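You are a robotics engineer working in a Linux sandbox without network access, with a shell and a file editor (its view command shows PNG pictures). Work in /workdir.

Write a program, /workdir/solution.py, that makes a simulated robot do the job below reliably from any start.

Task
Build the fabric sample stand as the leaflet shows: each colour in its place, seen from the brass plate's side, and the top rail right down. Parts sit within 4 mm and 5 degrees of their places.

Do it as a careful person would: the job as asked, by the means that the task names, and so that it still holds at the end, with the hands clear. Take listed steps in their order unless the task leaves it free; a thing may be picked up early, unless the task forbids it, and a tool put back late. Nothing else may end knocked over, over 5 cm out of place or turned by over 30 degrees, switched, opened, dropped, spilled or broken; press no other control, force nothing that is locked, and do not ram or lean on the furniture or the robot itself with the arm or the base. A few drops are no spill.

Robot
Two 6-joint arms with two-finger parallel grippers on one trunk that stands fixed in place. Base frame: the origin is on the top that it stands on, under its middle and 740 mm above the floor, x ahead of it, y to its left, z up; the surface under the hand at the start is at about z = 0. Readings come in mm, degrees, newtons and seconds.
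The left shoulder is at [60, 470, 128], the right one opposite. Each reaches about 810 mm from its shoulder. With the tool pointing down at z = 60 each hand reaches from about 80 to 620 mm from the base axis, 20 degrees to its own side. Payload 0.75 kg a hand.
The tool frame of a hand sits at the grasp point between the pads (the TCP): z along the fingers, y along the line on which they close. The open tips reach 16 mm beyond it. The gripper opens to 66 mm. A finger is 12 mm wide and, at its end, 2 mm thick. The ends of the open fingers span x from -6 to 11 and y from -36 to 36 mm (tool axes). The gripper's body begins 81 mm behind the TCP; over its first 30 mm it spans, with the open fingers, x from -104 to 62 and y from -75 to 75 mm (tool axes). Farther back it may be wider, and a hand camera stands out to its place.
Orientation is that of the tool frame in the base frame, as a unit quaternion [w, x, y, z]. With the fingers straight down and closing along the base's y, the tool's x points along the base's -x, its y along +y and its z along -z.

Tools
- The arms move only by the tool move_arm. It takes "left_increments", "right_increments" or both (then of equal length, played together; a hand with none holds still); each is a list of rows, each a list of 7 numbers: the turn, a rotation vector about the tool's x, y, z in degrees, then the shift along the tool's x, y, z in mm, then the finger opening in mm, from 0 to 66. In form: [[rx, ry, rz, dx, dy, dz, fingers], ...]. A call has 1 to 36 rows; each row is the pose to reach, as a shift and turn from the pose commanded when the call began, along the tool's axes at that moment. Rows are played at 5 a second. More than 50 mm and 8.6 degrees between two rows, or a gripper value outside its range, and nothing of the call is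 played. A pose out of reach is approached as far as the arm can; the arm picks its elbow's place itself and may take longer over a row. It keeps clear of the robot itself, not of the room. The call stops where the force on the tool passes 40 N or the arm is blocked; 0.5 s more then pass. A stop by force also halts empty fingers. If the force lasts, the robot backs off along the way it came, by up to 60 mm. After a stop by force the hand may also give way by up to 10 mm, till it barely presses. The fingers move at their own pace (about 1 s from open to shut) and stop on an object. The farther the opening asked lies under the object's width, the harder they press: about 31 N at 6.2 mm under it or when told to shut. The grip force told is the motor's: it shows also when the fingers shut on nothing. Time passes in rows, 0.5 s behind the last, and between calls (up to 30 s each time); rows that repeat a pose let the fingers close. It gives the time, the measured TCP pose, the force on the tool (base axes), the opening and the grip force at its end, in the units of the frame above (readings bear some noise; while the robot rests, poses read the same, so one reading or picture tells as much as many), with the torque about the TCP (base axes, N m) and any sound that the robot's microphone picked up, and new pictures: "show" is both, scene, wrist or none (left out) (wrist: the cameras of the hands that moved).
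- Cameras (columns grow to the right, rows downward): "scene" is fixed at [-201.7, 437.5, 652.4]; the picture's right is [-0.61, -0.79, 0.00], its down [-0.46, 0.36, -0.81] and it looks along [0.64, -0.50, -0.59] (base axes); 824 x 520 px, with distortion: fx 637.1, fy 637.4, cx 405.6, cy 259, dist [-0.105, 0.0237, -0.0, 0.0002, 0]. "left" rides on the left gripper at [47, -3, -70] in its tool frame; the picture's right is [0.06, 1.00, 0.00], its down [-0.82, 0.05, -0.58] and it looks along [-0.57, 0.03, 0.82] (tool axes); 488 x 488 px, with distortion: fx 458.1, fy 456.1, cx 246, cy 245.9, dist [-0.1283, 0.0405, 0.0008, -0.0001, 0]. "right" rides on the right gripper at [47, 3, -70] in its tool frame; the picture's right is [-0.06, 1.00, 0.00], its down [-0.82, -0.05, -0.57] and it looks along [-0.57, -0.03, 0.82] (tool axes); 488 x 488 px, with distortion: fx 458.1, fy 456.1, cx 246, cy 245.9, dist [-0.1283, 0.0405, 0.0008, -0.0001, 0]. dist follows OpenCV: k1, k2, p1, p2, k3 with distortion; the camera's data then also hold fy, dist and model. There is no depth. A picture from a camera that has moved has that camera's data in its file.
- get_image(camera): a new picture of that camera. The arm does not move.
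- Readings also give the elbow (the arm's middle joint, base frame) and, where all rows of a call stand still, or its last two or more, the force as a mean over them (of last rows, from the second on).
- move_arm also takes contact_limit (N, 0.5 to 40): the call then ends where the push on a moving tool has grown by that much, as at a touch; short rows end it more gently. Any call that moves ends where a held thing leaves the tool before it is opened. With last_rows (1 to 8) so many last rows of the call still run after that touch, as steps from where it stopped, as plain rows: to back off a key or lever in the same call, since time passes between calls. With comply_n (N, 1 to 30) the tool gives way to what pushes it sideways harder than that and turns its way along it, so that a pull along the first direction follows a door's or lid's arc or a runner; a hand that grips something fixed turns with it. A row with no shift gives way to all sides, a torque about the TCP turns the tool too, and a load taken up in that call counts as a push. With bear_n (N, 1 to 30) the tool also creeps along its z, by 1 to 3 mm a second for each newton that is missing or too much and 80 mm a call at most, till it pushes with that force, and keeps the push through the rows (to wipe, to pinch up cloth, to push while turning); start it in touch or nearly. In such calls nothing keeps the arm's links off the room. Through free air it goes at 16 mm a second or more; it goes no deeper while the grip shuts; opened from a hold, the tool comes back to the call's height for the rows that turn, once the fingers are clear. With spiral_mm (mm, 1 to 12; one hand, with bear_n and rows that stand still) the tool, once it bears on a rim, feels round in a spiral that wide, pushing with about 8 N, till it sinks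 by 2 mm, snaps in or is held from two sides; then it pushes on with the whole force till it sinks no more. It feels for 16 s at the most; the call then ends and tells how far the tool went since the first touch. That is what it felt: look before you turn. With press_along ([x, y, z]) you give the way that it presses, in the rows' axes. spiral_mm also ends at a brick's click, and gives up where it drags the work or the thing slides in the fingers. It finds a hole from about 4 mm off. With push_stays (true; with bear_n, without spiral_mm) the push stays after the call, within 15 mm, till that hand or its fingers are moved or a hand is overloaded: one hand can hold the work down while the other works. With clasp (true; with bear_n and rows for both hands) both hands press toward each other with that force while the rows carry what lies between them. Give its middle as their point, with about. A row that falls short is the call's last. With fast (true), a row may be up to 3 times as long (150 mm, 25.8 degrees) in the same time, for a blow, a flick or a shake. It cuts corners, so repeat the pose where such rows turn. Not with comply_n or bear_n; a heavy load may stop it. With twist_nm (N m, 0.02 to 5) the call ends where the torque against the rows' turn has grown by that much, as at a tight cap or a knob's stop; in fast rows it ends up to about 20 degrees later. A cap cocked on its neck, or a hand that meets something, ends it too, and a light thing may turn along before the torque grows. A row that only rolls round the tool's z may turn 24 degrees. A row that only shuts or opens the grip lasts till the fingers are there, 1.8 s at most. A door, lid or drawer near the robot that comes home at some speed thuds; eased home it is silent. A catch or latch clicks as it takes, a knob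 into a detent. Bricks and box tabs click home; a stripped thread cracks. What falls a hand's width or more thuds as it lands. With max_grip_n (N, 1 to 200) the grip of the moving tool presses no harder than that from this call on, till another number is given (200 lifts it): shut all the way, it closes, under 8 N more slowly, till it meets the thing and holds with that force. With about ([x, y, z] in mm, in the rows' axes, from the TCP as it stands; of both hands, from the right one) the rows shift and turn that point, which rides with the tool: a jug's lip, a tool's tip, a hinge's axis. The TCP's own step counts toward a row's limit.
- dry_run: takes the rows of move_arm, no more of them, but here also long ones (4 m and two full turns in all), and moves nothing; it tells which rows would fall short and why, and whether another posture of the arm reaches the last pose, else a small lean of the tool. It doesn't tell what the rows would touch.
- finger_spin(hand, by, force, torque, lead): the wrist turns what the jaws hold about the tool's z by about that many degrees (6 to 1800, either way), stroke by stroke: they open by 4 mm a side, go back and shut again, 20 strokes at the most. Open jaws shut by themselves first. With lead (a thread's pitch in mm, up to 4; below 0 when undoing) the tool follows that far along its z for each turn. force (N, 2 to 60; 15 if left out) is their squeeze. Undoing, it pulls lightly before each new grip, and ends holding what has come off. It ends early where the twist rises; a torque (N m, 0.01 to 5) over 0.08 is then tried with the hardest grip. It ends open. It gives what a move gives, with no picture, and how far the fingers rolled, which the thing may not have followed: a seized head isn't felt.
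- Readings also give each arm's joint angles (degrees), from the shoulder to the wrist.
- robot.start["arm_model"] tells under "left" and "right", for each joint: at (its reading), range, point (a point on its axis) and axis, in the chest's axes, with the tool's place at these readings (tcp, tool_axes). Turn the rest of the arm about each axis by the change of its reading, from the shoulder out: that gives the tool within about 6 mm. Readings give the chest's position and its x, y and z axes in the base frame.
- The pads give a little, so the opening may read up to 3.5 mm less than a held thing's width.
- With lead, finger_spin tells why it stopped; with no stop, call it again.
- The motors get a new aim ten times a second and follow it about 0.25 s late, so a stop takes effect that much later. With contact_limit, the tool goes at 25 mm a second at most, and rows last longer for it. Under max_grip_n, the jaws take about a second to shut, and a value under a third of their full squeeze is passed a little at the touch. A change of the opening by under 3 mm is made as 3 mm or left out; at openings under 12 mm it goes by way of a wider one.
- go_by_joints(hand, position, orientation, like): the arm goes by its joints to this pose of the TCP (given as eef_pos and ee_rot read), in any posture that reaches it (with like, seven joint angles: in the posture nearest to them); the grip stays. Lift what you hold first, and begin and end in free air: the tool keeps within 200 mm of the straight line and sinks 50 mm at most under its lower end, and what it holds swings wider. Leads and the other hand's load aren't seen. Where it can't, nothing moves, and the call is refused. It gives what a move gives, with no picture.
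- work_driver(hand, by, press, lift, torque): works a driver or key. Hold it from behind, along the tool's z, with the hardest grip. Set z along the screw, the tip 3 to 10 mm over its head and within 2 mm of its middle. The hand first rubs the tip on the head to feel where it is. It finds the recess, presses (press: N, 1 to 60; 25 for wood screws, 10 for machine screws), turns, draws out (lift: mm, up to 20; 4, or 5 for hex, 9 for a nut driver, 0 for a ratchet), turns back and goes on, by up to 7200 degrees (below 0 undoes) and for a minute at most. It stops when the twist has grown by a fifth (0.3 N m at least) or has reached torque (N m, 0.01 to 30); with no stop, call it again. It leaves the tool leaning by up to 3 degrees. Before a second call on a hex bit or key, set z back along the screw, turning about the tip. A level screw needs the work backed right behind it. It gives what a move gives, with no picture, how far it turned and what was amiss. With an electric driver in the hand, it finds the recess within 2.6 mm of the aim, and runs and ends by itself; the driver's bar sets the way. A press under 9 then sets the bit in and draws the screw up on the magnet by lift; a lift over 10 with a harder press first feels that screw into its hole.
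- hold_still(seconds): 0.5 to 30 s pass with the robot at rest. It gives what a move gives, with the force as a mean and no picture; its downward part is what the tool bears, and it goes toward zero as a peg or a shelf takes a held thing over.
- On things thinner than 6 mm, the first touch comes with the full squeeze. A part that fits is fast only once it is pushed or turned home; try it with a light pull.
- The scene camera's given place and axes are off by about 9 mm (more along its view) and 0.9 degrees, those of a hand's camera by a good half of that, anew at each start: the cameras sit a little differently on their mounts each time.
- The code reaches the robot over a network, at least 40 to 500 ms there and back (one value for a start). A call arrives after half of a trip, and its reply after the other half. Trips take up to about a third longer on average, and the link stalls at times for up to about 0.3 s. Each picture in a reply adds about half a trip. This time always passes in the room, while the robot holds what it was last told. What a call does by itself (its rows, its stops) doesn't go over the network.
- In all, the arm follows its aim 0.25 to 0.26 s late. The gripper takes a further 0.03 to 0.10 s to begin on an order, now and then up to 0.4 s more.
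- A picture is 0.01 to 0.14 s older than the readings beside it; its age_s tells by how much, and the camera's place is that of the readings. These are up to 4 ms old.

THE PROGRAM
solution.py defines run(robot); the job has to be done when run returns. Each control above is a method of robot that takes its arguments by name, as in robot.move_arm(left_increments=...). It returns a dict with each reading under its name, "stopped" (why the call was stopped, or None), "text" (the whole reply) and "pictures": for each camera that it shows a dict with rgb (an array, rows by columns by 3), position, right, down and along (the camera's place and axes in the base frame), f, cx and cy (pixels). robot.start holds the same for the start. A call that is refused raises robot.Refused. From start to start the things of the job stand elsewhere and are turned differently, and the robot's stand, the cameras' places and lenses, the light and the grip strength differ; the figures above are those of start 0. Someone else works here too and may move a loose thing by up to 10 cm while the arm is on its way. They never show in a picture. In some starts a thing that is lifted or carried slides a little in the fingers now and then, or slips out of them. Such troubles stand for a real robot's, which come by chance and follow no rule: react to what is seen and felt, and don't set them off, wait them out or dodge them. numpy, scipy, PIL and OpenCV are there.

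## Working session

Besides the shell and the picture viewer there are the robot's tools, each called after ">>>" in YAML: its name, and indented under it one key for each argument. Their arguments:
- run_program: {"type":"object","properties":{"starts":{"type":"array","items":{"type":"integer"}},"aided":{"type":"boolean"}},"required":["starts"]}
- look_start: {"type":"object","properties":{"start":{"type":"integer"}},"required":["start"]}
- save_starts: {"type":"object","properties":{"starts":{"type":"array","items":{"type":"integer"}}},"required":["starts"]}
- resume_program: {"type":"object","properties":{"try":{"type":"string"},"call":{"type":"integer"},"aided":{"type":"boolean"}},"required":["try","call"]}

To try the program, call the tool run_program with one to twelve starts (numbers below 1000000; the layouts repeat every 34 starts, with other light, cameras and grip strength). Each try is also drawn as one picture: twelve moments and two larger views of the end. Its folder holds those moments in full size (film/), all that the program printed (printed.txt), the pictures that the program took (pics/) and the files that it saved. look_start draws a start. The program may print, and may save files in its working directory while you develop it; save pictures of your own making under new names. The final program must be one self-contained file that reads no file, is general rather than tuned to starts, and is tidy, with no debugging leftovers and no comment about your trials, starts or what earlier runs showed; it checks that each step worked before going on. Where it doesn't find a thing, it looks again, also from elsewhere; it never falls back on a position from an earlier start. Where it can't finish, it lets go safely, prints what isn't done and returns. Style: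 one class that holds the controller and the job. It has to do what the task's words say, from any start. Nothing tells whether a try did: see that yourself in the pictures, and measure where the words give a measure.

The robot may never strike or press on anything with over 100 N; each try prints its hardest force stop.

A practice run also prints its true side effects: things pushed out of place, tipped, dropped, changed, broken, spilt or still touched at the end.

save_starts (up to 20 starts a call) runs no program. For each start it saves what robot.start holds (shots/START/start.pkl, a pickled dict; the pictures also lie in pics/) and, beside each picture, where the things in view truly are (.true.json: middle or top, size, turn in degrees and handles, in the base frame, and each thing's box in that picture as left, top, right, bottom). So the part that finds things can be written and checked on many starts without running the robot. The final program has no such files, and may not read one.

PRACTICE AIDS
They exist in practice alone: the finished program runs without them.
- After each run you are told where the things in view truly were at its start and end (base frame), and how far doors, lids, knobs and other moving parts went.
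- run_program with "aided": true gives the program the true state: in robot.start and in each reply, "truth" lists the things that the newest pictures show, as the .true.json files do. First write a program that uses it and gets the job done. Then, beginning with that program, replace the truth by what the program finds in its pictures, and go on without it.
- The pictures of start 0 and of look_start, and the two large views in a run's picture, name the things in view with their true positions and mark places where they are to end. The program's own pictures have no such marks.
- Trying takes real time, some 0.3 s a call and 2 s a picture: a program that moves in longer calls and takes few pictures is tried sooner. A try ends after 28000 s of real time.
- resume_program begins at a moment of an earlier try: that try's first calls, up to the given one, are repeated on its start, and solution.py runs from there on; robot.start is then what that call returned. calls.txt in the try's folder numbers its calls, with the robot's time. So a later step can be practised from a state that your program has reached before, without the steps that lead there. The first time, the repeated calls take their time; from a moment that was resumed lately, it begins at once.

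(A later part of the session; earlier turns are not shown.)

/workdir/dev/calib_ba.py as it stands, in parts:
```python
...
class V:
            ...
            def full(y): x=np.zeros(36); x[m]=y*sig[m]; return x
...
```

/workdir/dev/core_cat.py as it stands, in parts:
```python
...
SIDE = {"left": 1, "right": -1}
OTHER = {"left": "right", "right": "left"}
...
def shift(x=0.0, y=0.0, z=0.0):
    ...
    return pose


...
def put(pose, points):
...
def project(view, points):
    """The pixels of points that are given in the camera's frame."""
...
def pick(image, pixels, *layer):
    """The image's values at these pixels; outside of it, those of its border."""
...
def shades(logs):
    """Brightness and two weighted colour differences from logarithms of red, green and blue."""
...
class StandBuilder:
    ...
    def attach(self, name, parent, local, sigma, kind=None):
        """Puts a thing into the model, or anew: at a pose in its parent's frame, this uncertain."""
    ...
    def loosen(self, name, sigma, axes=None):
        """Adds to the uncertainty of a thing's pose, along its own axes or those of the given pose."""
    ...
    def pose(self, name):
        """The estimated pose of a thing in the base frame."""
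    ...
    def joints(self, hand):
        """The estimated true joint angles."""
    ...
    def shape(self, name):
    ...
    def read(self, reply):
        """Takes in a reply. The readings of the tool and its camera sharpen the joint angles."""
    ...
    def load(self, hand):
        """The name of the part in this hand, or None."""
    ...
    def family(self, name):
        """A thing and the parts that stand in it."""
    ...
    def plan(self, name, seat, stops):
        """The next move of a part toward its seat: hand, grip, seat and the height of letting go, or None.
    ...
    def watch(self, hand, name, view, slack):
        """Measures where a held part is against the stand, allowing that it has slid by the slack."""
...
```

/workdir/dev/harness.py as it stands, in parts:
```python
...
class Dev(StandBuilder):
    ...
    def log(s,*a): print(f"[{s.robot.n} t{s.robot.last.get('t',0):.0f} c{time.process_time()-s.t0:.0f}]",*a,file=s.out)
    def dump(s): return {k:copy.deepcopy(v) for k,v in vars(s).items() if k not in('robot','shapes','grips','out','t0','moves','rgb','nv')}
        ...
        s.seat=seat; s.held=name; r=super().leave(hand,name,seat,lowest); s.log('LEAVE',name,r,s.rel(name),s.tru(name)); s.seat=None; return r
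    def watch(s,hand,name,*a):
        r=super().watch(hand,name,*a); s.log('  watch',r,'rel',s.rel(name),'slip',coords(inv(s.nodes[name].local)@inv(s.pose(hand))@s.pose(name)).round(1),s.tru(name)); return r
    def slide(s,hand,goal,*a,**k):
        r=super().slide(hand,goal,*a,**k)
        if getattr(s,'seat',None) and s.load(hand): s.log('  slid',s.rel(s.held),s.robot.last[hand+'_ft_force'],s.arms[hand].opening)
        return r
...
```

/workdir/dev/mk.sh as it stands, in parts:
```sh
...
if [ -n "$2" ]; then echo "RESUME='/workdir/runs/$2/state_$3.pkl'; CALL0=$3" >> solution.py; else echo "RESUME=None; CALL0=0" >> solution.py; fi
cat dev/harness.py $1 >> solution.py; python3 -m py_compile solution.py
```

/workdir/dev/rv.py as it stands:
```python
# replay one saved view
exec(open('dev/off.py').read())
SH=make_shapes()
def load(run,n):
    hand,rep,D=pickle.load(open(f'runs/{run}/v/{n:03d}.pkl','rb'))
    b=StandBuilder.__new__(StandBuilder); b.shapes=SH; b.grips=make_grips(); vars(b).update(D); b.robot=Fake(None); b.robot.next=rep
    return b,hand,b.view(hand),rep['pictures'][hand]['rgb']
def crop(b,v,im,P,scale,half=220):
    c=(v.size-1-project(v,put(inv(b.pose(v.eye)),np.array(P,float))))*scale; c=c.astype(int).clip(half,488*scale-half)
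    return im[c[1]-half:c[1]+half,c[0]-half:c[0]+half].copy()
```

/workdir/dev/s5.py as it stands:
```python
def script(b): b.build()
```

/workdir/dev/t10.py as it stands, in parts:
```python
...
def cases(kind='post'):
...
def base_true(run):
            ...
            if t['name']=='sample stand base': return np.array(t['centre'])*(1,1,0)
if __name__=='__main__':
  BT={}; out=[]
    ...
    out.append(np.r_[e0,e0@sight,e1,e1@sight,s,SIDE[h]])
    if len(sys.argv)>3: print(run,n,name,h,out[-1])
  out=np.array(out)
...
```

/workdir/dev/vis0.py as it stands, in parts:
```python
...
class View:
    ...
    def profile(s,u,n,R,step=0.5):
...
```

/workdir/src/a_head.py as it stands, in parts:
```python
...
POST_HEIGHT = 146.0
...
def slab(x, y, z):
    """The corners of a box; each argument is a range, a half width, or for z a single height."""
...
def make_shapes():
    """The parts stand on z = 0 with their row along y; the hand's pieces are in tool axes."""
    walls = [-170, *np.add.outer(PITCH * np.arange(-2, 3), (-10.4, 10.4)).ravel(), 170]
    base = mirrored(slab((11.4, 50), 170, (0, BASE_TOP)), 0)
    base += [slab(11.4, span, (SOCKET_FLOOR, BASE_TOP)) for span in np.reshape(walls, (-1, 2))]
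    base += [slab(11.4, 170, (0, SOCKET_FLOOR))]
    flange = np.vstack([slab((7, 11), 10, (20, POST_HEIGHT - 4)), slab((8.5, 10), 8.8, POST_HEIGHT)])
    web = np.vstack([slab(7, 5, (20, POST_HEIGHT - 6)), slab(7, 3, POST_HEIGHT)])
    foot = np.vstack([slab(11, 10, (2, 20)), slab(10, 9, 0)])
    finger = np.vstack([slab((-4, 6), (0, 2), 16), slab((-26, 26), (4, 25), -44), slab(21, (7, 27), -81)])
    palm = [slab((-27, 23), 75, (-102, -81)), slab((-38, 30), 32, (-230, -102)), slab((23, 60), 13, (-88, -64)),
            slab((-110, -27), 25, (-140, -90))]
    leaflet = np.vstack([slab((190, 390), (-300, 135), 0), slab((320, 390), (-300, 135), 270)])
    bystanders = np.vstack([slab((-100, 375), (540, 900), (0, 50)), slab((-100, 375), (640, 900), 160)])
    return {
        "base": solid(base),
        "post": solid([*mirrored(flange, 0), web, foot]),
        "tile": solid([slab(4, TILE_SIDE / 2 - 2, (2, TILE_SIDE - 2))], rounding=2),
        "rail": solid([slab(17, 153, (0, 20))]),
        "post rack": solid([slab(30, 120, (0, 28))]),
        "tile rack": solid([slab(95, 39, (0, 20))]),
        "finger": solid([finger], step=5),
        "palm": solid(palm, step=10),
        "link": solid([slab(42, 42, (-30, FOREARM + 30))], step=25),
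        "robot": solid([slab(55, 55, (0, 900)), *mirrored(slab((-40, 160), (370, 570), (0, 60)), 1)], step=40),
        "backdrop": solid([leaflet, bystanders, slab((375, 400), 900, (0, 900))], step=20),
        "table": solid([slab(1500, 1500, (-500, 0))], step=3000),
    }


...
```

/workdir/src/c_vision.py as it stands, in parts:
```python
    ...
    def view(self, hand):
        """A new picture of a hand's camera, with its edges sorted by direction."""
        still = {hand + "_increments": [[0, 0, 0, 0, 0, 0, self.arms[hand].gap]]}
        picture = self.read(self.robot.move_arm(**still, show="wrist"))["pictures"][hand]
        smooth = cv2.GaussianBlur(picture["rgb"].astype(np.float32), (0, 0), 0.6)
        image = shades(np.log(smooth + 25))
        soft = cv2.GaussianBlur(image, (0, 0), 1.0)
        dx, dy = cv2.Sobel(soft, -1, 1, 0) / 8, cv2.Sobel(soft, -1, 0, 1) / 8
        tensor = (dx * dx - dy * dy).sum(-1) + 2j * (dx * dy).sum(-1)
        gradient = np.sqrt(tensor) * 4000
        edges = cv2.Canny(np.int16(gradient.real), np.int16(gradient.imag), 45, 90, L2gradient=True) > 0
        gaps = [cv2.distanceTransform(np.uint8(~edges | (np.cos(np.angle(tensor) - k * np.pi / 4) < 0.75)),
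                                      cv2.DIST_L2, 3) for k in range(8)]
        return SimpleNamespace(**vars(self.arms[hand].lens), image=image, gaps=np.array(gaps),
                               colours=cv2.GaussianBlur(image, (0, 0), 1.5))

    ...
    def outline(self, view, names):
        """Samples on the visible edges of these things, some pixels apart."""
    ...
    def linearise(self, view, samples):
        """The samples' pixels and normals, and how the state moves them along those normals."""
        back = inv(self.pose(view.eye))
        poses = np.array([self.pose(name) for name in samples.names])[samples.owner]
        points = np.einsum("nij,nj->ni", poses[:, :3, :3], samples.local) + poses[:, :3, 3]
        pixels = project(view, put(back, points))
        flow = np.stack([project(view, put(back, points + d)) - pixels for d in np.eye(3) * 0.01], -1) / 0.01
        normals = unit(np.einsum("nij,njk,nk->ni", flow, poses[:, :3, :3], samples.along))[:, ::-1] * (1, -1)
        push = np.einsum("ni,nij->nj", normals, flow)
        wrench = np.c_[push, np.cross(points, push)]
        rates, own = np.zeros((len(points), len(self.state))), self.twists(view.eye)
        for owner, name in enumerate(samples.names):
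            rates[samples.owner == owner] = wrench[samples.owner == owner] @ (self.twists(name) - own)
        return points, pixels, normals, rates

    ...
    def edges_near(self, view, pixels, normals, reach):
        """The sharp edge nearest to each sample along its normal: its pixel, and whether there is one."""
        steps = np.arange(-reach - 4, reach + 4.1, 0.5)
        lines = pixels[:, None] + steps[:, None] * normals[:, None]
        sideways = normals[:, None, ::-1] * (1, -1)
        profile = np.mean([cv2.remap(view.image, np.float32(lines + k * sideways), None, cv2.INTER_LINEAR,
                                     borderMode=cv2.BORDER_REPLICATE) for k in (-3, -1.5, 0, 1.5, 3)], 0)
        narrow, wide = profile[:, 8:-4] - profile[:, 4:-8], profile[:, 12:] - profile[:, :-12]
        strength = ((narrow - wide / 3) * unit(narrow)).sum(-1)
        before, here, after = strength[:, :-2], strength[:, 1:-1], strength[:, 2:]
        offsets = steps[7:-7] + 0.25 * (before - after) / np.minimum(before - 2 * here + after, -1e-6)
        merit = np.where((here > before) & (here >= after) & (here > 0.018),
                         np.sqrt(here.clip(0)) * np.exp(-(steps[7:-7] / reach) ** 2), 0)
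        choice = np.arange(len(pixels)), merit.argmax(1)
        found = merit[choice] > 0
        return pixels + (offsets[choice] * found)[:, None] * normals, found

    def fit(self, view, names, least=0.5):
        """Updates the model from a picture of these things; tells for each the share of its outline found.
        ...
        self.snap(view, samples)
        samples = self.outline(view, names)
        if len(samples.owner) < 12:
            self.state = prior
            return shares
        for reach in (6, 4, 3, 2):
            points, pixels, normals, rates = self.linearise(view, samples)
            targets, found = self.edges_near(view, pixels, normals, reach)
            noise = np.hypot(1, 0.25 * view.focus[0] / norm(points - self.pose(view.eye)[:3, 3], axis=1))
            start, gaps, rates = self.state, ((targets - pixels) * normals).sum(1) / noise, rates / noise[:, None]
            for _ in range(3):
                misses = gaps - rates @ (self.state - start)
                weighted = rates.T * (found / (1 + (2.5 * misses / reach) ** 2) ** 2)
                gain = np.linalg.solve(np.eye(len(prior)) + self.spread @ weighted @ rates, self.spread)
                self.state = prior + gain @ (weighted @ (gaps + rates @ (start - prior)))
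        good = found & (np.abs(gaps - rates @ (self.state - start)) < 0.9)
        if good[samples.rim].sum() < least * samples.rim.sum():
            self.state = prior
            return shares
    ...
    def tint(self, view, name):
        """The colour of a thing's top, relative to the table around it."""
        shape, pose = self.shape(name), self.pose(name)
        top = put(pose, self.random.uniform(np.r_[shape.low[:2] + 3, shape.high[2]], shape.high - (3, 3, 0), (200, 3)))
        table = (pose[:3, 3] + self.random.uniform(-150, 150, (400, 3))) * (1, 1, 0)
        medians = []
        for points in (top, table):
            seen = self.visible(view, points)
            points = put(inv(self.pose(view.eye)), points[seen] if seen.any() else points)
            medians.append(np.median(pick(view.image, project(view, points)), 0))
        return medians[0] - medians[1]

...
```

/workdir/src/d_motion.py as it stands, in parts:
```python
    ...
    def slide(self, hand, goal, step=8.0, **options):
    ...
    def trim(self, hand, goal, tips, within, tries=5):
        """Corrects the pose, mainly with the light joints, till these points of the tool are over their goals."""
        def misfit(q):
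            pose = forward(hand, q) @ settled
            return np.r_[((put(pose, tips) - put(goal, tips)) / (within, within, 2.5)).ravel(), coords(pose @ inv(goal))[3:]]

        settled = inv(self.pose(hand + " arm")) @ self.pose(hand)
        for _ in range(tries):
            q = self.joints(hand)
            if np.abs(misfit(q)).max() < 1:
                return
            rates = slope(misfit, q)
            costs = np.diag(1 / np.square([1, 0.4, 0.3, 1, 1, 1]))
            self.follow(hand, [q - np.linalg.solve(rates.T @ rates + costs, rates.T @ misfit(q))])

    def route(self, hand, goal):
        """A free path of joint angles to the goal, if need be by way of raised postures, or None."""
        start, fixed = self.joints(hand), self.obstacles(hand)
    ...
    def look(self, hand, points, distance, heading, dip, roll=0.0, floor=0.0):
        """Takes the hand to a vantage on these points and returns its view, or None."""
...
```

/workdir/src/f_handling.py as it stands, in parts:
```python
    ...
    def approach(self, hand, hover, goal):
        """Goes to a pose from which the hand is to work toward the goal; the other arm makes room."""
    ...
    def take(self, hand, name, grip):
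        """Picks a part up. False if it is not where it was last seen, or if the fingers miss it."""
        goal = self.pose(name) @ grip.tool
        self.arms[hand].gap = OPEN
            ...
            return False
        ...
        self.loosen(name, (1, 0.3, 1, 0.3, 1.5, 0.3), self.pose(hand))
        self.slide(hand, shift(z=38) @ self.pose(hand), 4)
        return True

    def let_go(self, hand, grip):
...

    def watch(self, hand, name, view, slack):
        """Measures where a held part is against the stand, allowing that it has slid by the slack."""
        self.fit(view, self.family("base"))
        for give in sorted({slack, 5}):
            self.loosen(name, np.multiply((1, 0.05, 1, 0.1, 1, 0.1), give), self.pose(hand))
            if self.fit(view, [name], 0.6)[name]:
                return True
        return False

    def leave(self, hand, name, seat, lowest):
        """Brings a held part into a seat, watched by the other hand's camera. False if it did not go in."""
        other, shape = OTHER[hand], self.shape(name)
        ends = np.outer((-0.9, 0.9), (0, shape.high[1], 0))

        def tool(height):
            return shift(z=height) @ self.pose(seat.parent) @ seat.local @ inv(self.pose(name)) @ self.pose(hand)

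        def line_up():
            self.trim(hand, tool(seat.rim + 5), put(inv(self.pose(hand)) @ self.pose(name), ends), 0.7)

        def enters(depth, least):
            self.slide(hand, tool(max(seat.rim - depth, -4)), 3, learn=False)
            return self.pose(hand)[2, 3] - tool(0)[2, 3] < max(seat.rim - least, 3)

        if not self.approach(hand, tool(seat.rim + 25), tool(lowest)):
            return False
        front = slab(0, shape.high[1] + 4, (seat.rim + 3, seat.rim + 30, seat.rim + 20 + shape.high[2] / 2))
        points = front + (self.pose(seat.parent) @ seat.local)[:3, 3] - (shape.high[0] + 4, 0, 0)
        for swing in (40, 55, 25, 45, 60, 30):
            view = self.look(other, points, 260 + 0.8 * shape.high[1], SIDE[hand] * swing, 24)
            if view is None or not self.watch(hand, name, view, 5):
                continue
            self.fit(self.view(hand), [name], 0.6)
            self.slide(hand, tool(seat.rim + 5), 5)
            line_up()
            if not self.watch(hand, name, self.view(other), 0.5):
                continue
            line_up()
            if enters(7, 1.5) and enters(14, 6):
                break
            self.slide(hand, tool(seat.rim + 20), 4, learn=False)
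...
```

```bash
cd /workdir; python3 - <<'E'
def sub(f,a,b):
    s=open('src/'+f).read(); assert s.count(a)==1,(f,a); open('src/'+f,'w').write(s.replace(a,b))
f='c_vision.py'
sub(f,'''image=image, gaps=''','''light=smooth + 25, gaps=''')
sub(f,'''        smooth = cv2.GaussianBlur(picture["rgb"].astype(np.float32), (0, 0), 0.6)
        image = shades(np.log(smooth + 25))
''','''        light = cv2.GaussianBlur(picture["rgb"].astype(np.float32), (0, 0), 0.6) + 25
        image = shades(np.log(light))
''')
sub(f,'light=smooth + 25','light=light')
sub(f,'cv2.remap(view.image,','cv2.remap(view.light,')
sub(f,'''        narrow, wide =''','''        profile = shades(profile / profile.mean(1, keepdims=True))
        narrow, wide =''')
sub(f,'pick(view.image, project','pick(view.colours, project')
E
time python3 dev/t10.py post 2
cat > dev/t11.py <<'E'
# per-edge offsets from many views, with the true post place as a constraint
exec(open('dev/t10.py').read().replace("__name__=='__main__'","False"))
from collections import defaultdict
def edge_ids(shape):
    # group samples into straight edges
    foot=shape.points-(shape.points*shape.along).sum(1,keepdims=True)*shape.along
    return foot
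BT={}; V=[]
for run,n,name,true,yaw in list(cases('post')):
    if run not in BT: BT[run]=base_true(run)
    b,h,v,rgb=load(run,n); o=OTHER[h]; b.watch(o,name,v,0.5)
    b.loosen(h,(3,3,3,1,1,1)); b.loosen(name,(4,4,4,2,2,2))
    for _ in range(2): s=b.fit(v,b.family('base'))['base'],b.fit(v,[name])[name]
    err=put(inv(b.pose('base'))@b.pose(name),np.array([0,0,73.]))-(true-BT[run])
    if min(s)<0.5 or abs(err[2]-2)>4: continue
    R=[]
    for nm in('base',name):
        S=b.outline(v,[nm]); P,px,nr,_=b.linearise(v,S); t,f=b.edges_near(v,px,nr,3); pose=b.pose(nm); back=inv(b.pose(v.eye))
        flow=np.stack([project(v,put(back,P+pose[:3,k]*0.01))-px for k in range(3)],-1)/0.01
        push=np.einsum('ni,nij->nj',nr,flow); R.append(dict(local=S.local,along=S.along,rim=S.rim,push=push,gap=((t-px)*nr).sum(1),found=f))
    V.append((run,n,R,err,inv(b.pose('base'))@b.pose(name)))
pickle.dump(V,open('dev/edges.pkl','wb')); print(len(V))
E
time python3 dev/t11.py
```

```text
4 mean [-1.33  0.18  4.43 -2.45 -1.33 -0.01  1.8  -1.46  0.77  0.99  1.  ] 
   sd   [0.38 0.26 5.56 2.23 0.61 0.52 0.72 0.9  0.05 0.02 0.  ]
61 mean [-0.89 -0.25  1.87 -1.28  0.13  0.16  1.31 -0.08  0.78  0.94 -1.  ] 
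   sd   [1.05 0.56 1.39 1.11 1.53 0.92 0.88 1.75 0.08 0.08 0.  ]
130
real	0m29.291s
user	0m56.984s
sys	0m0.531s

real	0m55.923s
user	1m49.788s
sys	0m0.736s
```

```bash
cd /workdir; cat > dev/t12.py <<'E'
import pickle,numpy as np
from numpy.linalg import norm
np.set_printoptions(suppress=True,linewidth=200,precision=2)
V=pickle.load(open('dev/edges.pkl','rb'))
ids={}
def key(k,p,a):
    ax=int(np.argmax(abs(a))); q=p.copy()
    if abs(a[ax])<0.999: return None
    q[ax]=np.nan
    if k==0 and abs(p[0])<12 and abs(p[1])<160: q[1]=(p[1]+34)%68-34 if ax!=1 else np.nan
    q=np.round(q,1)
    if k==1: return (k,ax,*[None if np.isnan(x) else abs(x) for x in q])
    return (k,ax,*[None if np.isnan(x) else x for x in q])
rows=[]
for vi,(run,n,R,err,rel) in enumerate(V):
    for k,r in enumerate(R):
        for i in np.flatnonzero(r['found']):
            ky=key(k,r['local'][i],r['along'][i])
            if ky is None: continue
            e=ids.setdefault(ky,len(ids)); p=r['local'][i]; u=r['push'][i]
            sg=np.array([np.sign(p[0]) or 1,np.sign(p[1]) or 1,1]) if k==1 else np.ones(3)
            c=p-(0,0,73) if k==1 else p
            rows.append((vi,k,e,r['gap'][i],*u,*np.cross(c,u)*np.pi/180,*(u*sg)))
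rows=np.array(rows); E=len(ids); NV=len(V)
import scipy.sparse as sp, scipy.sparse.linalg as sl
N=len(rows); vi,k,e=rows[:,:3].T.astype(int); y=rows[:,3]
I=np.repeat(np.arange(N),9); J=np.c_[(vi*12+k*6)[:,None]+np.arange(6),NV*12+e[:,None]*3+np.arange(3)].ravel()
A=sp.csr_matrix((rows[:,4:].ravel(),(I,J)),shape=(N,NV*12+E*3))
C=sp.lil_matrix((NV*3,A.shape[1])); d=np.zeros(NV*3)
for i,(run,n,R,err,rel) in enumerate(V):
    c=(rel@[0,0,73,1])[:3]; S=np.array([[0,-c[2],c[1]],[c[2],0,-c[0]],[-c[1],c[0],0]])*np.pi/180
    C[3*i:3*i+3,12*i:12*i+12]=np.c_[-np.eye(3),S,rel[:3,:3],np.zeros((3,3))]/0.4; d[3*i:3*i+3]=-err/0.4
P=sp.diags(np.r_[np.full(NV*12,0.1),np.full(E*3,12.)]); w=np.ones(N)
for it in range(8):
    W=sp.diags(w); M=sp.vstack([W@A,C.tocsr(),P]).tocsr(); x=sl.spsolve((M.T@M).tocsc(),M.T@np.r_[w*y,d,np.zeros(A.shape[1])]); r=y-A@x; w=1/(1+(r/0.9)**2)/0.6
print('rms',np.sqrt(np.mean(np.minimum(r,1.5)**2)),'truth resid',((C@x-d)*0.4).reshape(-1,3).std(0),((C@x-d)*0.4).reshape(-1,3).mean(0))
for ky,i in sorted(ids.items(),key=lambda t:str(t[0])):
    m=e==i
    if m.sum()>80: print(ky,m.sum(),x[NV*12+3*i:NV*12+3*i+3],'sd',r[m].std().round(2))
E
python3 dev/t12.py
```

```text
rms 0.5400147911373387 truth resid [0.57 0.31 0.46] [ 0.03 -0.01  0.26]
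(0, 0, None, np.float64(-10.4), np.float64(34.0)) 1644 [-0.   -0.14  0.02] sd 0.6
(0, 0, None, np.float64(-170.0), np.float64(0.0)) 768 [-0.    0.26 -0.21] sd 1.43
(0, 0, None, np.float64(-170.0), np.float64(34.0)) 986 [-0.    0.13 -0.11] sd 0.32
(0, 0, None, np.float64(10.4), np.float64(34.0)) 1174 [ 0.    0.   -0.11] sd 0.4
(0, 0, None, np.float64(170.0), np.float64(34.0)) 781 [-0.   -0.05 -0.09] sd 0.41
(0, 1, np.float64(-11.4), None, np.float64(34.0)) 1518 [-0.29 -0.    0.14] sd 0.67
(0, 1, np.float64(-50.0), None, np.float64(0.0)) 3834 [ 0.9  0.  -0.4] sd 1.24
(0, 1, np.float64(-50.0), None, np.float64(34.0)) 4848 [ 0.03  0.   -0.17] sd 0.4
(0, 1, np.float64(11.4), None, np.float64(34.0)) 924 [-0.43 -0.   -0.26] sd 0.42
(0, 1, np.float64(50.0), None, np.float64(34.0)) 3666 [-0.3  -0.   -0.27] sd 0.32
(0, 2, np.float64(-50.0), np.float64(-170.0), None) 270 [-0.3  -0.02  0.  ] sd 0.4
(0, 2, np.float64(-50.0), np.float64(170.0), None) 254 [ 0.45 -0.27 -0.  ] sd 1.07
(0, 2, np.float64(50.0), np.float64(-170.0), None) 413 [-0.24  0.15 -0.  ] sd 0.35
(1, 0, None, np.float64(10.0), np.float64(20.0)) 307 [ 0.   -0.5   0.69] sd 0.42
(1, 0, None, np.float64(3.0), np.float64(146.0)) 216 [-0.    0.01  0.13] sd 0.54
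(1, 0, None, np.float64(9.0), np.float64(0.0)) 439 [-0.   -0.1   0.09] sd 0.48
(1, 1, np.float64(10.0), None, np.float64(0.0)) 422 [-0.01  0.    0.22] sd 0.28
(1, 1, np.float64(10.0), None, np.float64(146.0)) 205 [ 0.   -0.    0.09] sd 0.4
(1, 1, np.float64(7.0), None, np.float64(146.0)) 88 [0.02 0.   0.13] sd 0.34
(1, 1, np.float64(8.5), None, np.float64(146.0)) 252 [-0.01  0.    0.12] sd 0.65
(1, 2, np.float64(11.0), np.float64(10.0), None) 10862 [ 0.11  0.01 -0.  ] sd 0.36
(1, 2, np.float64(7.0), np.float64(10.0), None) 7257 [-0.52  0.01  0.  ] sd 0.44
```

```bash
cd /workdir; python3 - <<'E'
def sub(f,a,b):
    s=open('src/'+f).read(); assert s.count(a)==1,(f,a); open('src/'+f,'w').write(s.replace(a,b))
f='c_vision.py'
sub(f,'''[:3, 3], axis=1))
            start, gaps''','''[:3, 3], axis=1))
            noise[points[:, 2] < 1.5] *= 4
            start, gaps''')
f='a_head.py'
sub(f,'slab((7, 11), 10, (20, POST_HEIGHT - 4))','slab((6.5, 11), 10, (21, POST_HEIGHT - 4))')
sub(f,'slab(7, 5, (20, POST_HEIGHT - 6)), slab(7, 3, POST_HEIGHT)','slab(7, 5, (21, POST_HEIGHT - 6)), slab(7, 3, POST_HEIGHT)')
sub(f,'slab(11, 10, (2, 20))','slab(11, 10, (2, 21))')
E
sed -i "s/    for _ in range(2): s=b.fit(v,b.family('base'))/    for _ in range(3): b.loosen(h,(3,3,3,1,1,1)); b.loosen(name,(4,4,4,2,2,2)); s=b.fit(v,b.family('base'))/" dev/t10.py dev/t11.py
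python3 dev/t10.py post 2; python3 dev/t11.py; python3 dev/t12.py | sed 's/np.float64//g'
```

```text
4 mean [-1.3   0.21  4.88 -2.56 -1.52  0.45  1.1  -1.66  0.98  1.    1.  ] 
   sd   [0.39 0.18 6.39 2.42 0.19 0.25 0.3  0.13 0.02 0.   0.  ]
61 mean [-0.87 -0.38  1.74 -1.32 -0.19 -0.35  0.88 -0.54  0.92  0.96 -1.  ] 
   sd   [0.99 0.53 1.37 1.09 1.25 0.57 0.47 1.23 0.05 0.05 0.  ]
130
rms 0.5260654152477992 truth resid [0.58 0.29 0.41] [ 0.02 -0.03  0.21]
(0, 0, None, (-10.4), (34.0)) 1664 [-0.   -0.1   0.09] sd 0.53
(0, 0, None, (-170.0), (0.0)) 772 [ 0.    0.05 -0.31] sd 1.44
(0, 0, None, (-170.0), (34.0)) 999 [-0.    0.24 -0.01] sd 0.33
(0, 0, None, (10.4), (34.0)) 1166 [ 0.    0.02 -0.04] sd 0.34
(0, 0, None, (170.0), (34.0)) 774 [-0.   -0.03 -0.07] sd 0.42
(0, 1, (-11.4), None, (34.0)) 1563 [-0.25 -0.    0.2 ] sd 0.67
(0, 1, (-50.0), None, (0.0)) 3840 [ 0.88  0.   -0.59] sd 1.32
(0, 1, (-50.0), None, (34.0)) 4850 [-0.    0.   -0.11] sd 0.41
(0, 1, (11.4), None, (34.0)) 926 [-0.39 -0.   -0.2 ] sd 0.4
(0, 1, (50.0), None, (34.0)) 3673 [-0.31 -0.   -0.17] sd 0.32
(0, 2, (-50.0), (-170.0), None) 272 [-0.21 -0.04  0.  ] sd 0.46
(0, 2, (-50.0), (170.0), None) 250 [ 0.42 -0.24 -0.  ] sd 1.05
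(0, 2, (50.0), (-170.0), None) 416 [-0.25  0.25 -0.  ] sd 0.34
(1, 0, None, (10.0), (21.0)) 317 [ 0.   -0.18  0.2 ] sd 0.25
(1, 0, None, (3.0), (146.0)) 231 [0.   0.01 0.14] sd 0.54
(1, 0, None, (9.0), (0.0)) 442 [-0.   -0.16  0.18] sd 0.48
(1, 1, (10.0), None, (0.0)) 433 [-0.09 -0.    0.33] sd 0.29
(1, 1, (10.0), None, (146.0)) 256 [ 0.01 -0.    0.06] sd 0.52
(1, 1, (7.0), None, (146.0)) 101 [ 0.02 -0.    0.14] sd 0.48
(1, 1, (8.5), None, (146.0)) 228 [ 0.   -0.    0.16] sd 0.68
(1, 2, (11.0), (10.0), None) 11143 [ 0.09  0.01 -0.  ] sd 0.38
(1, 2, (6.5), (10.0), None) 7246 [-0.03 -0.01  0.  ] sd 0.38
```

```bash
cd /workdir; sed -i "s/if len(sys.argv)>3: print(run,n,name,h,out\[-1\])/if len(sys.argv)>3: print(run,n,name,h,out[-1][:8],sight)/" dev/t10.py; python3 dev/t10.py post 2 v
```

```text
018_start1 24 post 4 right [-0.86 -1.36  1.67 -1.94 -2.55 -1.07  0.78 -2.74] [ 0.73  0.63 -0.27]
018_start1 27 post 4 right [-0.24 -0.55  1.76 -1.04  0.7   0.19  0.95  0.3 ] [ 0.58  0.77 -0.27]
018_start1 32 post 4 left [-1.53  0.24  1.36 -1.57 -1.6   0.46  1.28 -1.75] [ 0.66 -0.69 -0.29]
018_start1 37 post 3 right [-0.79 -0.81  1.47 -1.42 -0.45 -1.15  1.09 -1.24] [ 0.8   0.55 -0.24]
018_start1 42 post 3 left [-1.06  0.05  1.29 -1.2  -1.34  0.08  1.49 -1.48] [ 0.71 -0.63 -0.32]
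018_start1 45 post 3 left [-0.8   0.05  0.91 -0.75 -1.34  0.78  0.84 -1.61] [ 0.59 -0.76 -0.26]
018_start1 50 post 2 right [ 0.57 -0.56  1.04 -0.16  0.75 -0.69  0.6   0.01] [ 0.76  0.59 -0.25]
018_start1 53 post 2 right [0.23 0.44 0.55 0.32 0.49 0.45 0.38 0.52] [ 0.59  0.76 -0.27]
018_start1 56 post 2 right [ 1.14 -0.34  0.69  0.69  3.06  0.2   0.29  2.7 ] [ 0.88  0.39 -0.27]
018_start1 59 post 2 right [ 0.41 -0.05  1.09 -0.02  0.37 -0.28  0.9  -0.16] [ 0.7   0.66 -0.26]
018_start1 62 post 2 right [-0.09 -0.51  0.4  -0.57  0.32 -0.01  0.13  0.12] [ 0.52  0.81 -0.26]
018_start1 67 post 1 right [-0.35 -1.09  1.74 -1.43  0.67 -0.49  0.82 -0.04] [ 0.74  0.61 -0.29]
018_start1 72 post 0 right [-0.41 -0.27  1.78 -0.85  0.42  0.41  1.38  0.28] [ 0.76  0.61 -0.21]
018_start2 23 post 4 right [-0.6  -0.06  1.53 -0.9   1.36  0.35  0.33  1.16] [ 0.78  0.57 -0.26]
018_start2 26 post 4 right [-1.15 -0.13  1.57 -1.19 -0.43 -0.63  1.29 -1.07] [ 0.59  0.76 -0.26]
018_start2 31 post 3 right [-1.09  0.26  1.88 -1.19  0.59  0.6   0.75  0.6 ] [ 0.77  0.58 -0.26]
018_start2 34 post 3 right [-1.42  0.09  0.88 -1.01 -2.12 -1.    0.17 -2.07] [ 0.6   0.76 -0.25]
018_start2 37 post 3 right [-1.81 -0.18  1.87 -2.16  0.35  0.12  0.54  0.21] [ 0.89  0.38 -0.26]
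018_start2 40 post 3 right [-1.19  0.07  0.73 -0.99 -1.52 -0.16  0.43 -1.29] [ 0.71  0.65 -0.25]
018_start2 43 post 3 right [-1.19  0.04  1.2  -0.9  -1.38 -0.36  1.   -1.27] [ 0.52  0.81 -0.26]
018_start2 48 post 2 right [-0.67 -0.43  2.09 -1.3   0.66 -0.23  1.1   0.1 ] [ 0.78  0.57 -0.25]
018_start2 53 post 1 right [ 0.2  -0.88  2.2  -0.93  0.82 -0.77  1.5  -0.22] [ 0.77  0.59 -0.26]
018_start2 58 post 0 right [-0.38 -0.32  2.06 -0.91 -1.69 -0.74  1.9  -2.07] [ 0.69  0.69 -0.2 ]
018_start4 23 post 4 right [-0.56  0.14  2.24 -0.88  1.56  0.01  0.33  1.11] [ 0.76  0.6  -0.24]
018_start4 28 post 4 left [-1.8   0.49 15.95 -6.72 -1.8   0.46  0.78 -1.81] [ 0.7  -0.64 -0.32]
018_start4 33 post 3 right [-0.89 -0.34  1.51 -1.26  0.56  0.18  0.57  0.39] [ 0.76  0.6  -0.25]
018_start4 36 post 3 right [-1.34 -0.84  1.44 -1.81 -1.58 -1.01  1.13 -1.99] [ 0.58  0.77 -0.27]
018_start4 39 post 3 right [-2.09  0.01  1.79 -2.32 -0.37 -0.02  1.13 -0.63] [ 0.88  0.4  -0.27]
018_start4 42 post 3 right [-1.73  0.08  1.98 -1.7  -0.13  0.44  1.   -0.07] [ 0.7   0.66 -0.27]
018_start4 45 post 3 right [-1.07 -1.01  1.81 -1.86 -1.52 -1.69  1.65 -2.61] [ 0.52  0.81 -0.27]
018_start4 48 post 3 right [-1.58 -1.    2.32 -2.4   0.72 -0.4   1.62  0.01] [ 0.85  0.46 -0.26]
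018_start5 21 post 4 right [-1.9  -0.31  2.2  -2.23 -2.59 -0.77  1.63 -2.87] [ 0.76  0.59 -0.27]
018_start5 24 post 4 right [-2.42 -1.81  1.57 -3.21 -1.68 -0.69  0.98 -1.77] [ 0.6   0.77 -0.24]
018_start5 27 post 4 right [-2.27 -1.34  2.53 -3.13 -0.6  -1.17  0.4  -1.1 ] [ 0.89  0.4  -0.22]
018_start5 30 post 4 right [-2.22 -0.8   1.85 -2.56 -1.62 -0.33  1.18 -1.66] [ 0.71  0.66 -0.25]
018_start5 33 post 4 right [-1.9  -2.01  1.88 -3.11 -1.69 -1.84  1.36 -2.74] [ 0.52  0.81 -0.26]
018_start5 36 post 4 right [-2.49 -1.21  2.26 -3.23 -0.32 -0.42  0.72 -0.64] [ 0.85  0.47 -0.24]
018_start6 24 post 4 right [ 0.48  0.54  1.36  0.35 -0.57 -0.08  1.2  -0.78] [ 0.78  0.58 -0.24]
018_start6 29 post 3 right [-0.13 -0.62  1.82 -0.95  0.53 -0.24  0.61  0.11] [ 0.77  0.57 -0.27]
018_start6 32 post 3 right [-0.85  0.23  0.37 -0.43 -1.05  0.01  0.25 -0.68] [ 0.6   0.76 -0.24]
018_start6 35 post 3 right [-0.07  0.09  1.57 -0.45  0.76  0.33  0.88  0.56] [ 0.89  0.38 -0.26]
018_start6 40 post 3 right [ 0.16  0.18  0.29  0.13 -0.09 -0.02  0.16 -0.12] [ 0.71  0.63 -0.32]
018_start6 43 post 3 right [-0.11  0.14  1.08 -0.29 -0.59 -0.52  1.07 -1.07] [ 0.52  0.79 -0.32]
018_start6 48 post 2 right [ 0.16  0.16  1.23 -0.19  1.01  0.53  0.9   0.77] [ 0.75  0.58 -0.32]
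018_start6 53 post 1 right [ 0.53 -0.45  1.51 -0.35  0.75 -0.37  1.04  0.01] [ 0.74  0.59 -0.31]
018_start6 58 post 0 right [ 0.13 -0.1   1.4  -0.4  -0.29 -0.37  1.16 -0.8 ] [ 0.68  0.67 -0.3 ]
018_start7 25 post 4 right [-2.73 -0.02  2.93 -2.99  1.35  0.49  0.78  1.03] [ 0.74  0.59 -0.33]
018_start7 28 post 4 right [-1.88 -0.12  1.82 -1.77 -1.13 -0.86  1.03 -1.63] [ 0.58  0.75 -0.33]
018_start7 32 post 4 right [-2.68 -0.98  2.27 -3.21  0.74 -0.23  0.33  0.26] [ 0.69  0.65 -0.31]
018_start7 35 post 4 right [-2.58 -0.96  2.23 -2.7  -1.57 -0.9   1.32 -1.89] [ 0.52  0.81 -0.26]
018_start7 38 post 4 right [-2.58 -0.37  3.37 -3.2   1.76 -0.09  1.05  1.18] [ 0.85  0.47 -0.25]
018_start8 23 post 4 right [-0.33 -0.88  1.73 -1.24  0.97 -0.23  0.92  0.35] [ 0.75  0.6  -0.26]
018_start8 28 post 3 right [ 0.41 -0.9   0.48 -0.35  1.47 -0.41  0.05  0.86] [ 0.76  0.6  -0.26]
018_start8 33 post 2 right [ 0.13 -0.42  0.61 -0.31 -0.73 -1.18  0.47 -1.38] [ 0.76  0.6  -0.25]
018_start8 38 post 1 right [ 0.29 -0.63  1.07 -0.42  0.8  -0.35  0.67  0.23] [ 0.76  0.6  -0.25]
018_start8 43 post 0 right [ 0.79  0.11  1.11  0.4  -1.83 -1.19  1.32 -2.41] [ 0.74  0.64 -0.23]
018_start9 23 post 4 right [-0.17 -0.03  1.6  -0.56  1.82  0.04 -0.16  1.45] [ 0.76  0.59 -0.26]
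018_start9 28 post 3 right [-1.58 -0.2   2.96 -2.13  0.76  0.6   0.7   0.73] [ 0.75  0.6  -0.28]
018_start9 31 post 3 right [-1.34  0.19  1.51 -1.02 -1.18 -0.19  1.27 -1.16] [ 0.59  0.77 -0.25]
018_start9 36 post 2 right [-1.48  0.02 11.19 -4.53 -0.43 -0.25  0.94 -0.76] [ 0.74  0.59 -0.31]
018_start9 39 post 2 right [-1.89 -0.3   1.48 -1.71 -2.59 -1.23  1.25 -2.78] [ 0.58  0.77 -0.26]
018_start9 42 post 2 right [-1.15 -0.42  1.96 -1.68 -0.51 -0.72  2.36 -1.33] [ 0.88  0.4  -0.26]
018_start9 45 post 2 right [-0.63 -0.08  1.39 -0.86  0.68  0.56  0.92  0.61] [ 0.7   0.67 -0.26]
018_start9 50 post 1 right [-0.85 -0.43  1.15 -1.19 -1.69 -0.64  0.63 -1.83] [ 0.76  0.6  -0.25]
018_start9 55 post 0 right [-1.02 -0.07  1.01 -1.06 -1.84 -0.74  0.82 -2.02] [ 0.71  0.64 -0.29]
4 mean [-1.3   0.21  4.88 -2.56 -1.52  0.45  1.1  -1.66  0.98  1.    1.  ] 
   sd   [0.39 0.18 6.39 2.42 0.19 0.25 0.3  0.13 0.02 0.   0.  ]
61 mean [-0.87 -0.38  1.74 -1.32 -0.19 -0.35  0.88 -0.54  0.92  0.96 -1.  ] 
   sd   [0.99 0.53 1.37 1.09 1.25 0.57 0.47 1.23 0.05 0.05 0.  ]
```

```bash
cd /workdir; python3 - <<'E'
import re,glob,numpy as np
for f in sorted(glob.glob('runs/018_*/out.txt')):
    last=None
    for l in open(f):
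        if 'PLAN' in l: plan=l.strip(); last=np.zeros(6)
        m=re.search(r'watch (\w+) .* slip \[([^\]]*)\]',l)
        if m:
            s=np.array(m[2].split(),float)
            if abs(s[2]-last[2])>3.5 or abs(s[3:]-last[3:]).max()>3.5 or m[1]=='False': print(f[5:16],plan[:70],'\n      ',l.strip()[:190])
            last=s
E
sed -n '/PLAN post 4 right/,/LEAVE/p' runs/018_start4/out.txt | cut -c1-200
```

```text
018_start2/ [259 t641 c52] PLAN left tile 2 left lean 20 [0.  0.9] to [336. -14.   
       [277 t693 c53]   watch False rel [ -0.6  -0.9 129.   -0.   -0.2  -0.1] slip [ 0.2  0.2  0.2  0.4 -0.4 -0.3] est [335.5 -14.3 191.1] [-0.3 -0.   0.4] true ([334.0, -17.0, 190.0], -90.0, 0)
018_start4/ [82 t238 c32] PLAN post 4 right lean 15 [-0. -1.] to [ 338. -237.   12 
       [94 t279 c33]   watch True rel [-0.8  0.4 31.1 -0.   0.1 -1.2] slip [  0.3   1.1 -14.2   0.1  -0.1  -0.5] est [ 337.8 -236.6  115.8] [-0.1  0.2 -1.6] true ([336.0, -236.0, 115.0], -91.0, 0)
018_start6/ [85 t248 c33] PLAN post 3 left lean 45 [0.  0.7] to [ 339. -115.   12. 
       [96 t282 c34]   watch True rel [ 1.3 -2.3 39.4 -0.6 -0.   0.8] slip [ 0.9 -3.6 -3.7 -1.  -0.4  0.9] est [ 340.4 -116.1  124.4] [-0.7  0.1  1.3] true ([336.0, -119.0, 123.0], -90.0, 1)
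018_start6/ [85 t248 c33] PLAN post 3 left lean 45 [0.  0.7] to [ 339. -115.   12. 
       [131 t346 c37]   watch False rel [-0.5  0.3 28.5  0.  -0.   0.2] slip [ 1.9 -0.3 -3.8  0.4 -0.8  1.2] est [ 338.3 -114.5  113.5] [-0.1  0.1  0.8] true ([334.0, -118.0, 113.0], -91.0, 0)
018_start6/ [244 t605 c52] PLAN left tile 2 left lean 30 [0.  0.9] to [337. -13.   
       [256 t646 c53]   watch True rel [ -1.5  -0.3 142.2  -0.6  -0.2  -0.8] slip [ 0.1 -0.2 -4.6 -0.9 -0.1 -0.1] est [336.2 -12.6 204.3] [-0.8 -0.1 -0.2] true ([334.0, -16.0, 203.0], -92.0, 1)
018_start7/ [50 t177 c27] PLAN post 4 left lean 60 [0.  0.5] to [ 341. -185.   12. 
       [87 t278 c31]   watch False rel [ 0.  -0.4 26.8  0.2  0.1  0.1] slip [ 0.7  0.1 -2.7  0.4 -0.5  0.9] est [ 341.  -184.9  111.4] [0.1 0.3 0.7] true ([338.0, -187.0, 109.0], -91.0, 1)
018_start8/ [187 t520 c47] PLAN left tile 2 left lean 30 [0.  0.9] to [333. -24.   
       [202 t567 c49]   watch False rel [ -0.6  -0.2 127.4  -0.2  -0.1  -0.1] slip [-0.  -0.2  0.5  0.3 -0.1 -0.6] est [332.6 -23.6 188.9] [-0.3  0.  -1. ] true ([335.0, -16.0, 188.0], -90.0, 1)
018_start9/ [77 t224 c31] PLAN post 3 left lean 45 [0.  0.7] to [ 335. -120.   12. 
       [89 t259 c32]   watch True rel [-0.8  0.1 39.7 -0.5  0.1  0.6] slip [ 0.8 -1.5 -4.2 -0.9 -0.3  0.7] est [ 334.6 -118.6  124.8] [-0.6  0.2  0.1] true ([335.0, -118.0, 123.0], -90.0, 0)
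018_start9/ [113 t301 c35] PLAN post 2 left lean 35 [0.  0.8] to [336. -52.  12.   
       [124 t333 c36]   watch True rel [-1.5 -0.9 32.  -1.1  0.2  0.5] slip [ 0.8 -3.1 -9.  -1.7 -0.3  0.6] est [334.6 -50.8 116.8] [-1.3  0.3 -0. ] true ([335.0, -50.0, 115.0], -90.0, 1)
018_start9/ [236 t563 c50] PLAN left tile 2 left lean 30 [0.  0.9] to [336. -18.   
       [247 t602 c51]   watch True rel [  1.2  -2.  144.4  -0.6  -0.4  -0.2] slip [ 0.3 -0.6 -4.2 -0.5 -0.2 -0.3] est [337.6 -19.2 206.6] [-0.7 -0.3 -0.8] true ([337.0, -19.0, 206.0], -90.0, 1)
018_start9/ [309 t738 c59] PLAN left tile 3 left lean 10 [0. 1.] to [337.  51.  91 
       [322 t776 c60]   watch True rel [ 1.6  1.8 86.8  1.7 -0.9 -0.5] slip [ 0.3  2.6 -7.6  2.1 -0.2 -0.7] est [338.6  51.8 205.8] [ 1.6 -0.7 -1.1] true ([337.0, 52.0, 205.0], -90.0, 2)
[82 t238 c32] PLAN post 4 right lean 15 [-0. -1.] to [ 338. -237.   12.   -0.    0.   -0.] fall 0.0
[85 t256 c32] fit 27 r {'base': 0.99, 'post 4': 0.94} [-0.6 -0.5  0.7 -0.1 -0.  -0.1]
[87 t259 c32]   trim 0 [-0.1  0.   0.6] [-0.3  0.2  0.3]
[89 t263 c32]   trim 1 [-0.3  0.2 -0.9] [0.1 0.2 0.1]
[91 t267 c32] TAKE post 4 True 21.1 [ 0.  -0.2  0.7 -0.1  0.   0. ]
[94 t279 c33] fit 28 l {'base': 0.78} [-0.1 -0.8  0.3 -0.1  0.1 -0.1]
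[94 t279 c33] fit 28 l {'post 4': 1.0} [  0.1   1.1 -14.5   0.1  -0.   -0.9]
[94 t279 c33]   watch True rel [-0.8  0.4 31.1 -0.   0.1 -1.2] slip [  0.3   1.1 -14.2   0.1  -0.1  -0.5] est [ 337.8 -236.6  115.8] [-0.1  0.2 -1.6] true ([336.0, -236.0, 115.0], -91.0, 0)
[95 t280 c33] fit 29 r {'post 4': 0.88} [-0.2 -1.1  0.4 -0.2 -0.2 -0.1]
[96 t282 c33]   slid [ 1.  -0.6 26.5 -0.1 -0.1 -0.2] [0.0, 2.0, 5.5] 21.1
[99 t285 c33]   trim 3 [ 0.  -0.7 -0.6  0.1 -0.7 -0.6] [-0.  -0.2 -0.2]
[100 t286 c33] fit 30 l {'base': 0.79} [-0.1  0.   0.   0.   0.  -0. ]
[100 t286 c34] fit 30 l {'post 4': 0.99} [-0.   0.3 -0.   0.  -0.  -0.2]
[100 t286 c34]   watch True rel [-0.  -0.6 26.2 -0.  -0.2 -0.3] slip [  0.5   0.4 -14.   -0.   -0.4  -0.7] est [ 338.4 -237.6  110.9] [-0.1 -0.1 -0.6] true ([336.0, -237.0, 110.0], -89.0, 0)
[100 t286 c34]   trim 0 [-0.  -0.6 -0.8  0.1 -0.6 -0.8] [-0.  -0.2 -0.3]
[101 t288 c34]   slid [ 0.1  1.  15.9  0.4 -0.1 -0.3] [0.5, 2.9, 6.4] 21.1
[102 t290 c34]   slid [-0.2  0.4  7.5  0.1 -0.2  0.1] [-2.7, -2.4, 2.3] 21.1
[103 t292 c34]   slid [ 1.2  3.5  1.1  0.7 -0.3 -0.1] [3.1, 3.2, 14.8] 21.1
[106 t296 c34] fit 31 l {'base': 0.78, 'post 4': 0.97} [-0.2  0.  -0.  -0.   0.  -0. ]
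[106 t296 c34] LEAVE post 4 True [-0.4 -0.2  0.9 -0.  -0.3 -0.6] est [ 337.7 -237.3   85.6] [-0.1 -0.2 -1. ] true ([335.0, -236.0, 85.0], -89.0, 0)
```

```bash
cd /workdir; python3 - <<'E'
def sub(f,a,b):
    s=open('src/'+f).read(); assert s.count(a)==1,(f,a); open('src/'+f,'w').write(s.replace(a,b))
f='d_motion.py'
sub(f,'''till these points of the tool are over their goals."""''','''till these points of the tool are over their goals.

        Tells whether they were there already.
        """''')
sub(f,'''        for _ in range(tries):
            q = self.joints(hand)
            if np.abs(misfit(q)).max() < 1:
                return
''','''        for attempt in range(tries):
            q = self.joints(hand)
            if np.abs(misfit(q)).max() < 1:
                return attempt == 0
''')
sub(f,'''rates.T @ misfit(q))])

''','''rates.T @ misfit(q))])
        return False

''')
f='f_handling.py'
sub(f,'shift(z=38) @','shift(z=42) @')
s=open('src/'+f).read(); i=s.index('    def watch(')
s=s[:i]+'''    def watch(self, hand, name, view, slack):
        """Measures where a held part is against the stand, allowing that it has slid by the slack."""
        if view is None:
            return False
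        self.loosen(OTHER[hand] + " posture", (1, 1, 1, 0.15, 0.15, 0.15))
        self.fit(view, self.family("base"))
        for give in sorted({slack, 6}):
            self.loosen(name, np.multiply((0.5, 0.05, 0.5, 0.1, 1, 0.1), give), self.pose(hand))
            self.loosen(name, (0, 0, give, 0, 0, 0))
            if self.fit(view, [name], 0.6)[name]:
                return True
        return False

    def leave(self, hand, name, seat, lowest):
        """Brings a held part into a seat; the other hand's camera watches it from two sides. False if it is not in."""
        other, shape = OTHER[hand], self.shape(name)
        ends = np.outer((-0.9, 0.9), (0, shape.high[1], 0))
        front = slab(0, shape.high[1] + 4, (seat.rim + 3, seat.rim + 30, seat.rim + 20 + shape.high[2] / 2))
        front += (self.pose(seat.parent) @ seat.local)[:3, 3] - (shape.high[0] + 4, 0, 0)

        def tool(height):
            return shift(z=height) @ self.pose(seat.parent) @ seat.local @ inv(self.pose(name)) @ self.pose(hand)

        def observe(swing):
            return self.look(other, front, 250 + 0.8 * shape.high[1], SIDE[hand] * swing, 24)

        def lined_up():
            return self.trim(hand, tool(seat.rim + 5), put(inv(self.pose(hand)) @ self.pose(name), ends), 0.7)

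        def enters(depth, least):
            self.slide(hand, tool(max(seat.rim - depth, -4)), 3, learn=False)
            return self.pose(hand)[2, 3] - tool(0)[2, 3] < max(seat.rim - least, 3)

        if not self.approach(hand, tool(seat.rim + 25), tool(lowest)):
            return False
        for first, second in ((10, 58), (58, 10), (15, 50), (50, 0), (25, 65), (58, 10), (10, 58)):
            self.loosen(hand + " posture", (1.5, 1.5, 1.5, 0.3, 0.3, 0.3))
            if not self.watch(hand, name, observe(first), 6):
                continue
            self.fit(self.view(hand), [name], 0.6)
            self.slide(hand, tool(seat.rim + 5), 5)
            lined_up()
            if not self.watch(hand, name, self.view(other), 0.5):
                continue
            self.watch(hand, name, observe(second), 0)
            if not lined_up() and self.watch(hand, name, self.view(other), 0.2):
                lined_up()
            if enters(7, 1) and enters(14, 6):
                break
            self.slide(hand, tool(seat.rim + 20), 4, learn=False)
            self.loosen(name, (0, 0.5, 0, 1.5, 0, 1.5), self.pose(hand))
        else:
            return False
        self.slide(hand, tool(lowest or -3), 3, learn=False)
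        self.attach(name, seat.parent, seat.local, (0.5, 0.5, 2, 0.7, 0.5, 1))
        self.let_go(hand, self.arms[hand].grip)
        return self.fit(self.view(other), self.family(seat.parent or name))[name] > 0.55
'''
open('src/'+f,'w').write(s)
s=open('dev/harness.py').read()
s=s.replace("s.log('  watch',r,","s.log('  watch',r,'hd',round(math.degrees(math.atan2(*s.pose(OTHER[hand]+' eye')[1::-1,2]))),")
s=s.replace("s.log('  slid',s.rel(s.held),","s.log('  slid',s.rel(s.held),")
open('dev/harness.py','w').write(s)
E
cat > dev/sum.py <<'E'
import re,sys,glob
for f in sorted(glob.glob(f'runs/{sys.argv[1]}_*/out.txt')):
    L=open(f).read().split('\n'); print('==',f.split('/')[1],L[-2][:40]); out=[]
    for l in L:
        if ' PLAN ' in l and 'NO PLAN' not in l: plan=l; n=0; w=0; prev=None
        if re.search('STOP|RECOVER|NO |HEARD|Traceback|Error|(TAKE|LEAVE|INSTALL).* False|SEEK|PUSH',l): print('   ',l[:170])
        if 'watch False' in l: w+=1
        m=re.search(r'slid \[([^\]]*)\]',l)
        if m and prev and 'trim' in prev: n+=1
        if 'LEAVE' in l:
            g=re.search(r'PLAN (.*) (left|right) lean (\d+)',plan); out.append(f"{g[1].replace('left ','L').replace('right ','R').replace('tile ','').replace('post ','p')}{g[2][0]}{g[3]}:{n}"+(f'w{w}' if w else ''))
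        if 'fit' not in l and 'watch' not in l: prev=l
    print('   ',' '.join(out))
E
dev/mk.sh dev/s5.py; python3 dev/sum.py 018
```

```text
== 018_start1 [522 t1306 c91] MARK rail
    p4l35:2 p4r15:1 p3l35:1 p3r15:2 p2l45:5 p1l35:1 p0l35:1 R1r30:1 L2r40:1 L0r30:1 R3r0:1 L3l20:1 R2r10:1 R0r0:1 L1r30:1 railr0:1
== 018_start2 [490 t1232 c78] MARK rail
    p4l60:2 p3l45:5 p2l35:1 p1l25:1 p0l35:1 R1r40:1 L2l20:2w1 L0l30:1 R3r0:1 L3l10:1 R2r20:1 R0r10:1 L1l0:1 L1r0:1 railr10:1
== 018_start4 [185 t466 c41] MARK post 3
    [185 t466 c41] LEAVE post 3 False [-0.9  0.  41.8  0.1  0.2  0.1] est [ 338.  -169.5  126.4] [ 0.1  0.4 -0.2] true ([336.0, -167.0, 125.0], -91.0, 1)
    [185 t466 c41] RECOVER post 3
    [185 t466 c41] RECOVERED post 3 False
    [185 t466 c41] INSTALL post 3 False
    p4l60:1 p4r15:1 p3l60:6
== 018_start5 [123 t315 c27] MARK post 4
    [123 t315 c27] LEAVE post 4 False [ 0.2  1.4 41.1  0.2  0.1 -0. ] est [ 336.9 -184.6  125.9] [0.1 0.3 0.1] true ([338.0, -184.0, 124.0], -91.0, 1)
    [123 t315 c27] RECOVER post 4
    [123 t315 c27] RECOVERED post 4 False
    [123 t315 c27] INSTALL post 4 False
    p4l60:6
== 018_start6 [451 t1150 c78] MARK rail
    p4l60:1 p3l45:5w1 p2l35:1 p1l15:1 p0l25:1 R1r40:1 L2l30:1 L0l40:1 R3r0:1 L3l10:1 R2r20:1 R0r10:1 L1l0:1 L1r0:1 railr10:1
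== 018_start7 [123 t359 c34] MARK post 4
    [123 t359 c34] LEAVE post 4 False [-1.2  0.9 39.6  0.2  0.2 -0. ] est [ 339.7 -183.2  124.1] [0.2 0.4 0.6] true ([337.0, -184.0, 122.0], -91.0, 2)
    [123 t359 c34] RECOVER post 4
    [123 t359 c34] RECOVERED post 4 False
    [123 t359 c34] INSTALL post 4 False
    p4l60:6w1
== 018_start8 [418 t1134 c77] MARK rail
    p4l60:1 p3l45:1 p2l35:1 p1l35:1 p0l45:1 R1r30:1 L2l30:2w1 L0l40:1 R3r0:1 L3l10:2 R2r20:1 R0r10:1 L1l0:1 L1r0:1 railr10:1
== 018_start9 [466 t1120 c79] MARK rail
    p4l60:1 p3l45:2 p2l35:4 p1l25:1 p0l35:1 R1r40:1 L2l30:1 L0r40:1 R3r0:1 L3l10:1 R2r20:1 R0r10:1 L1l0:1 L1r0:1 railr10:2
```

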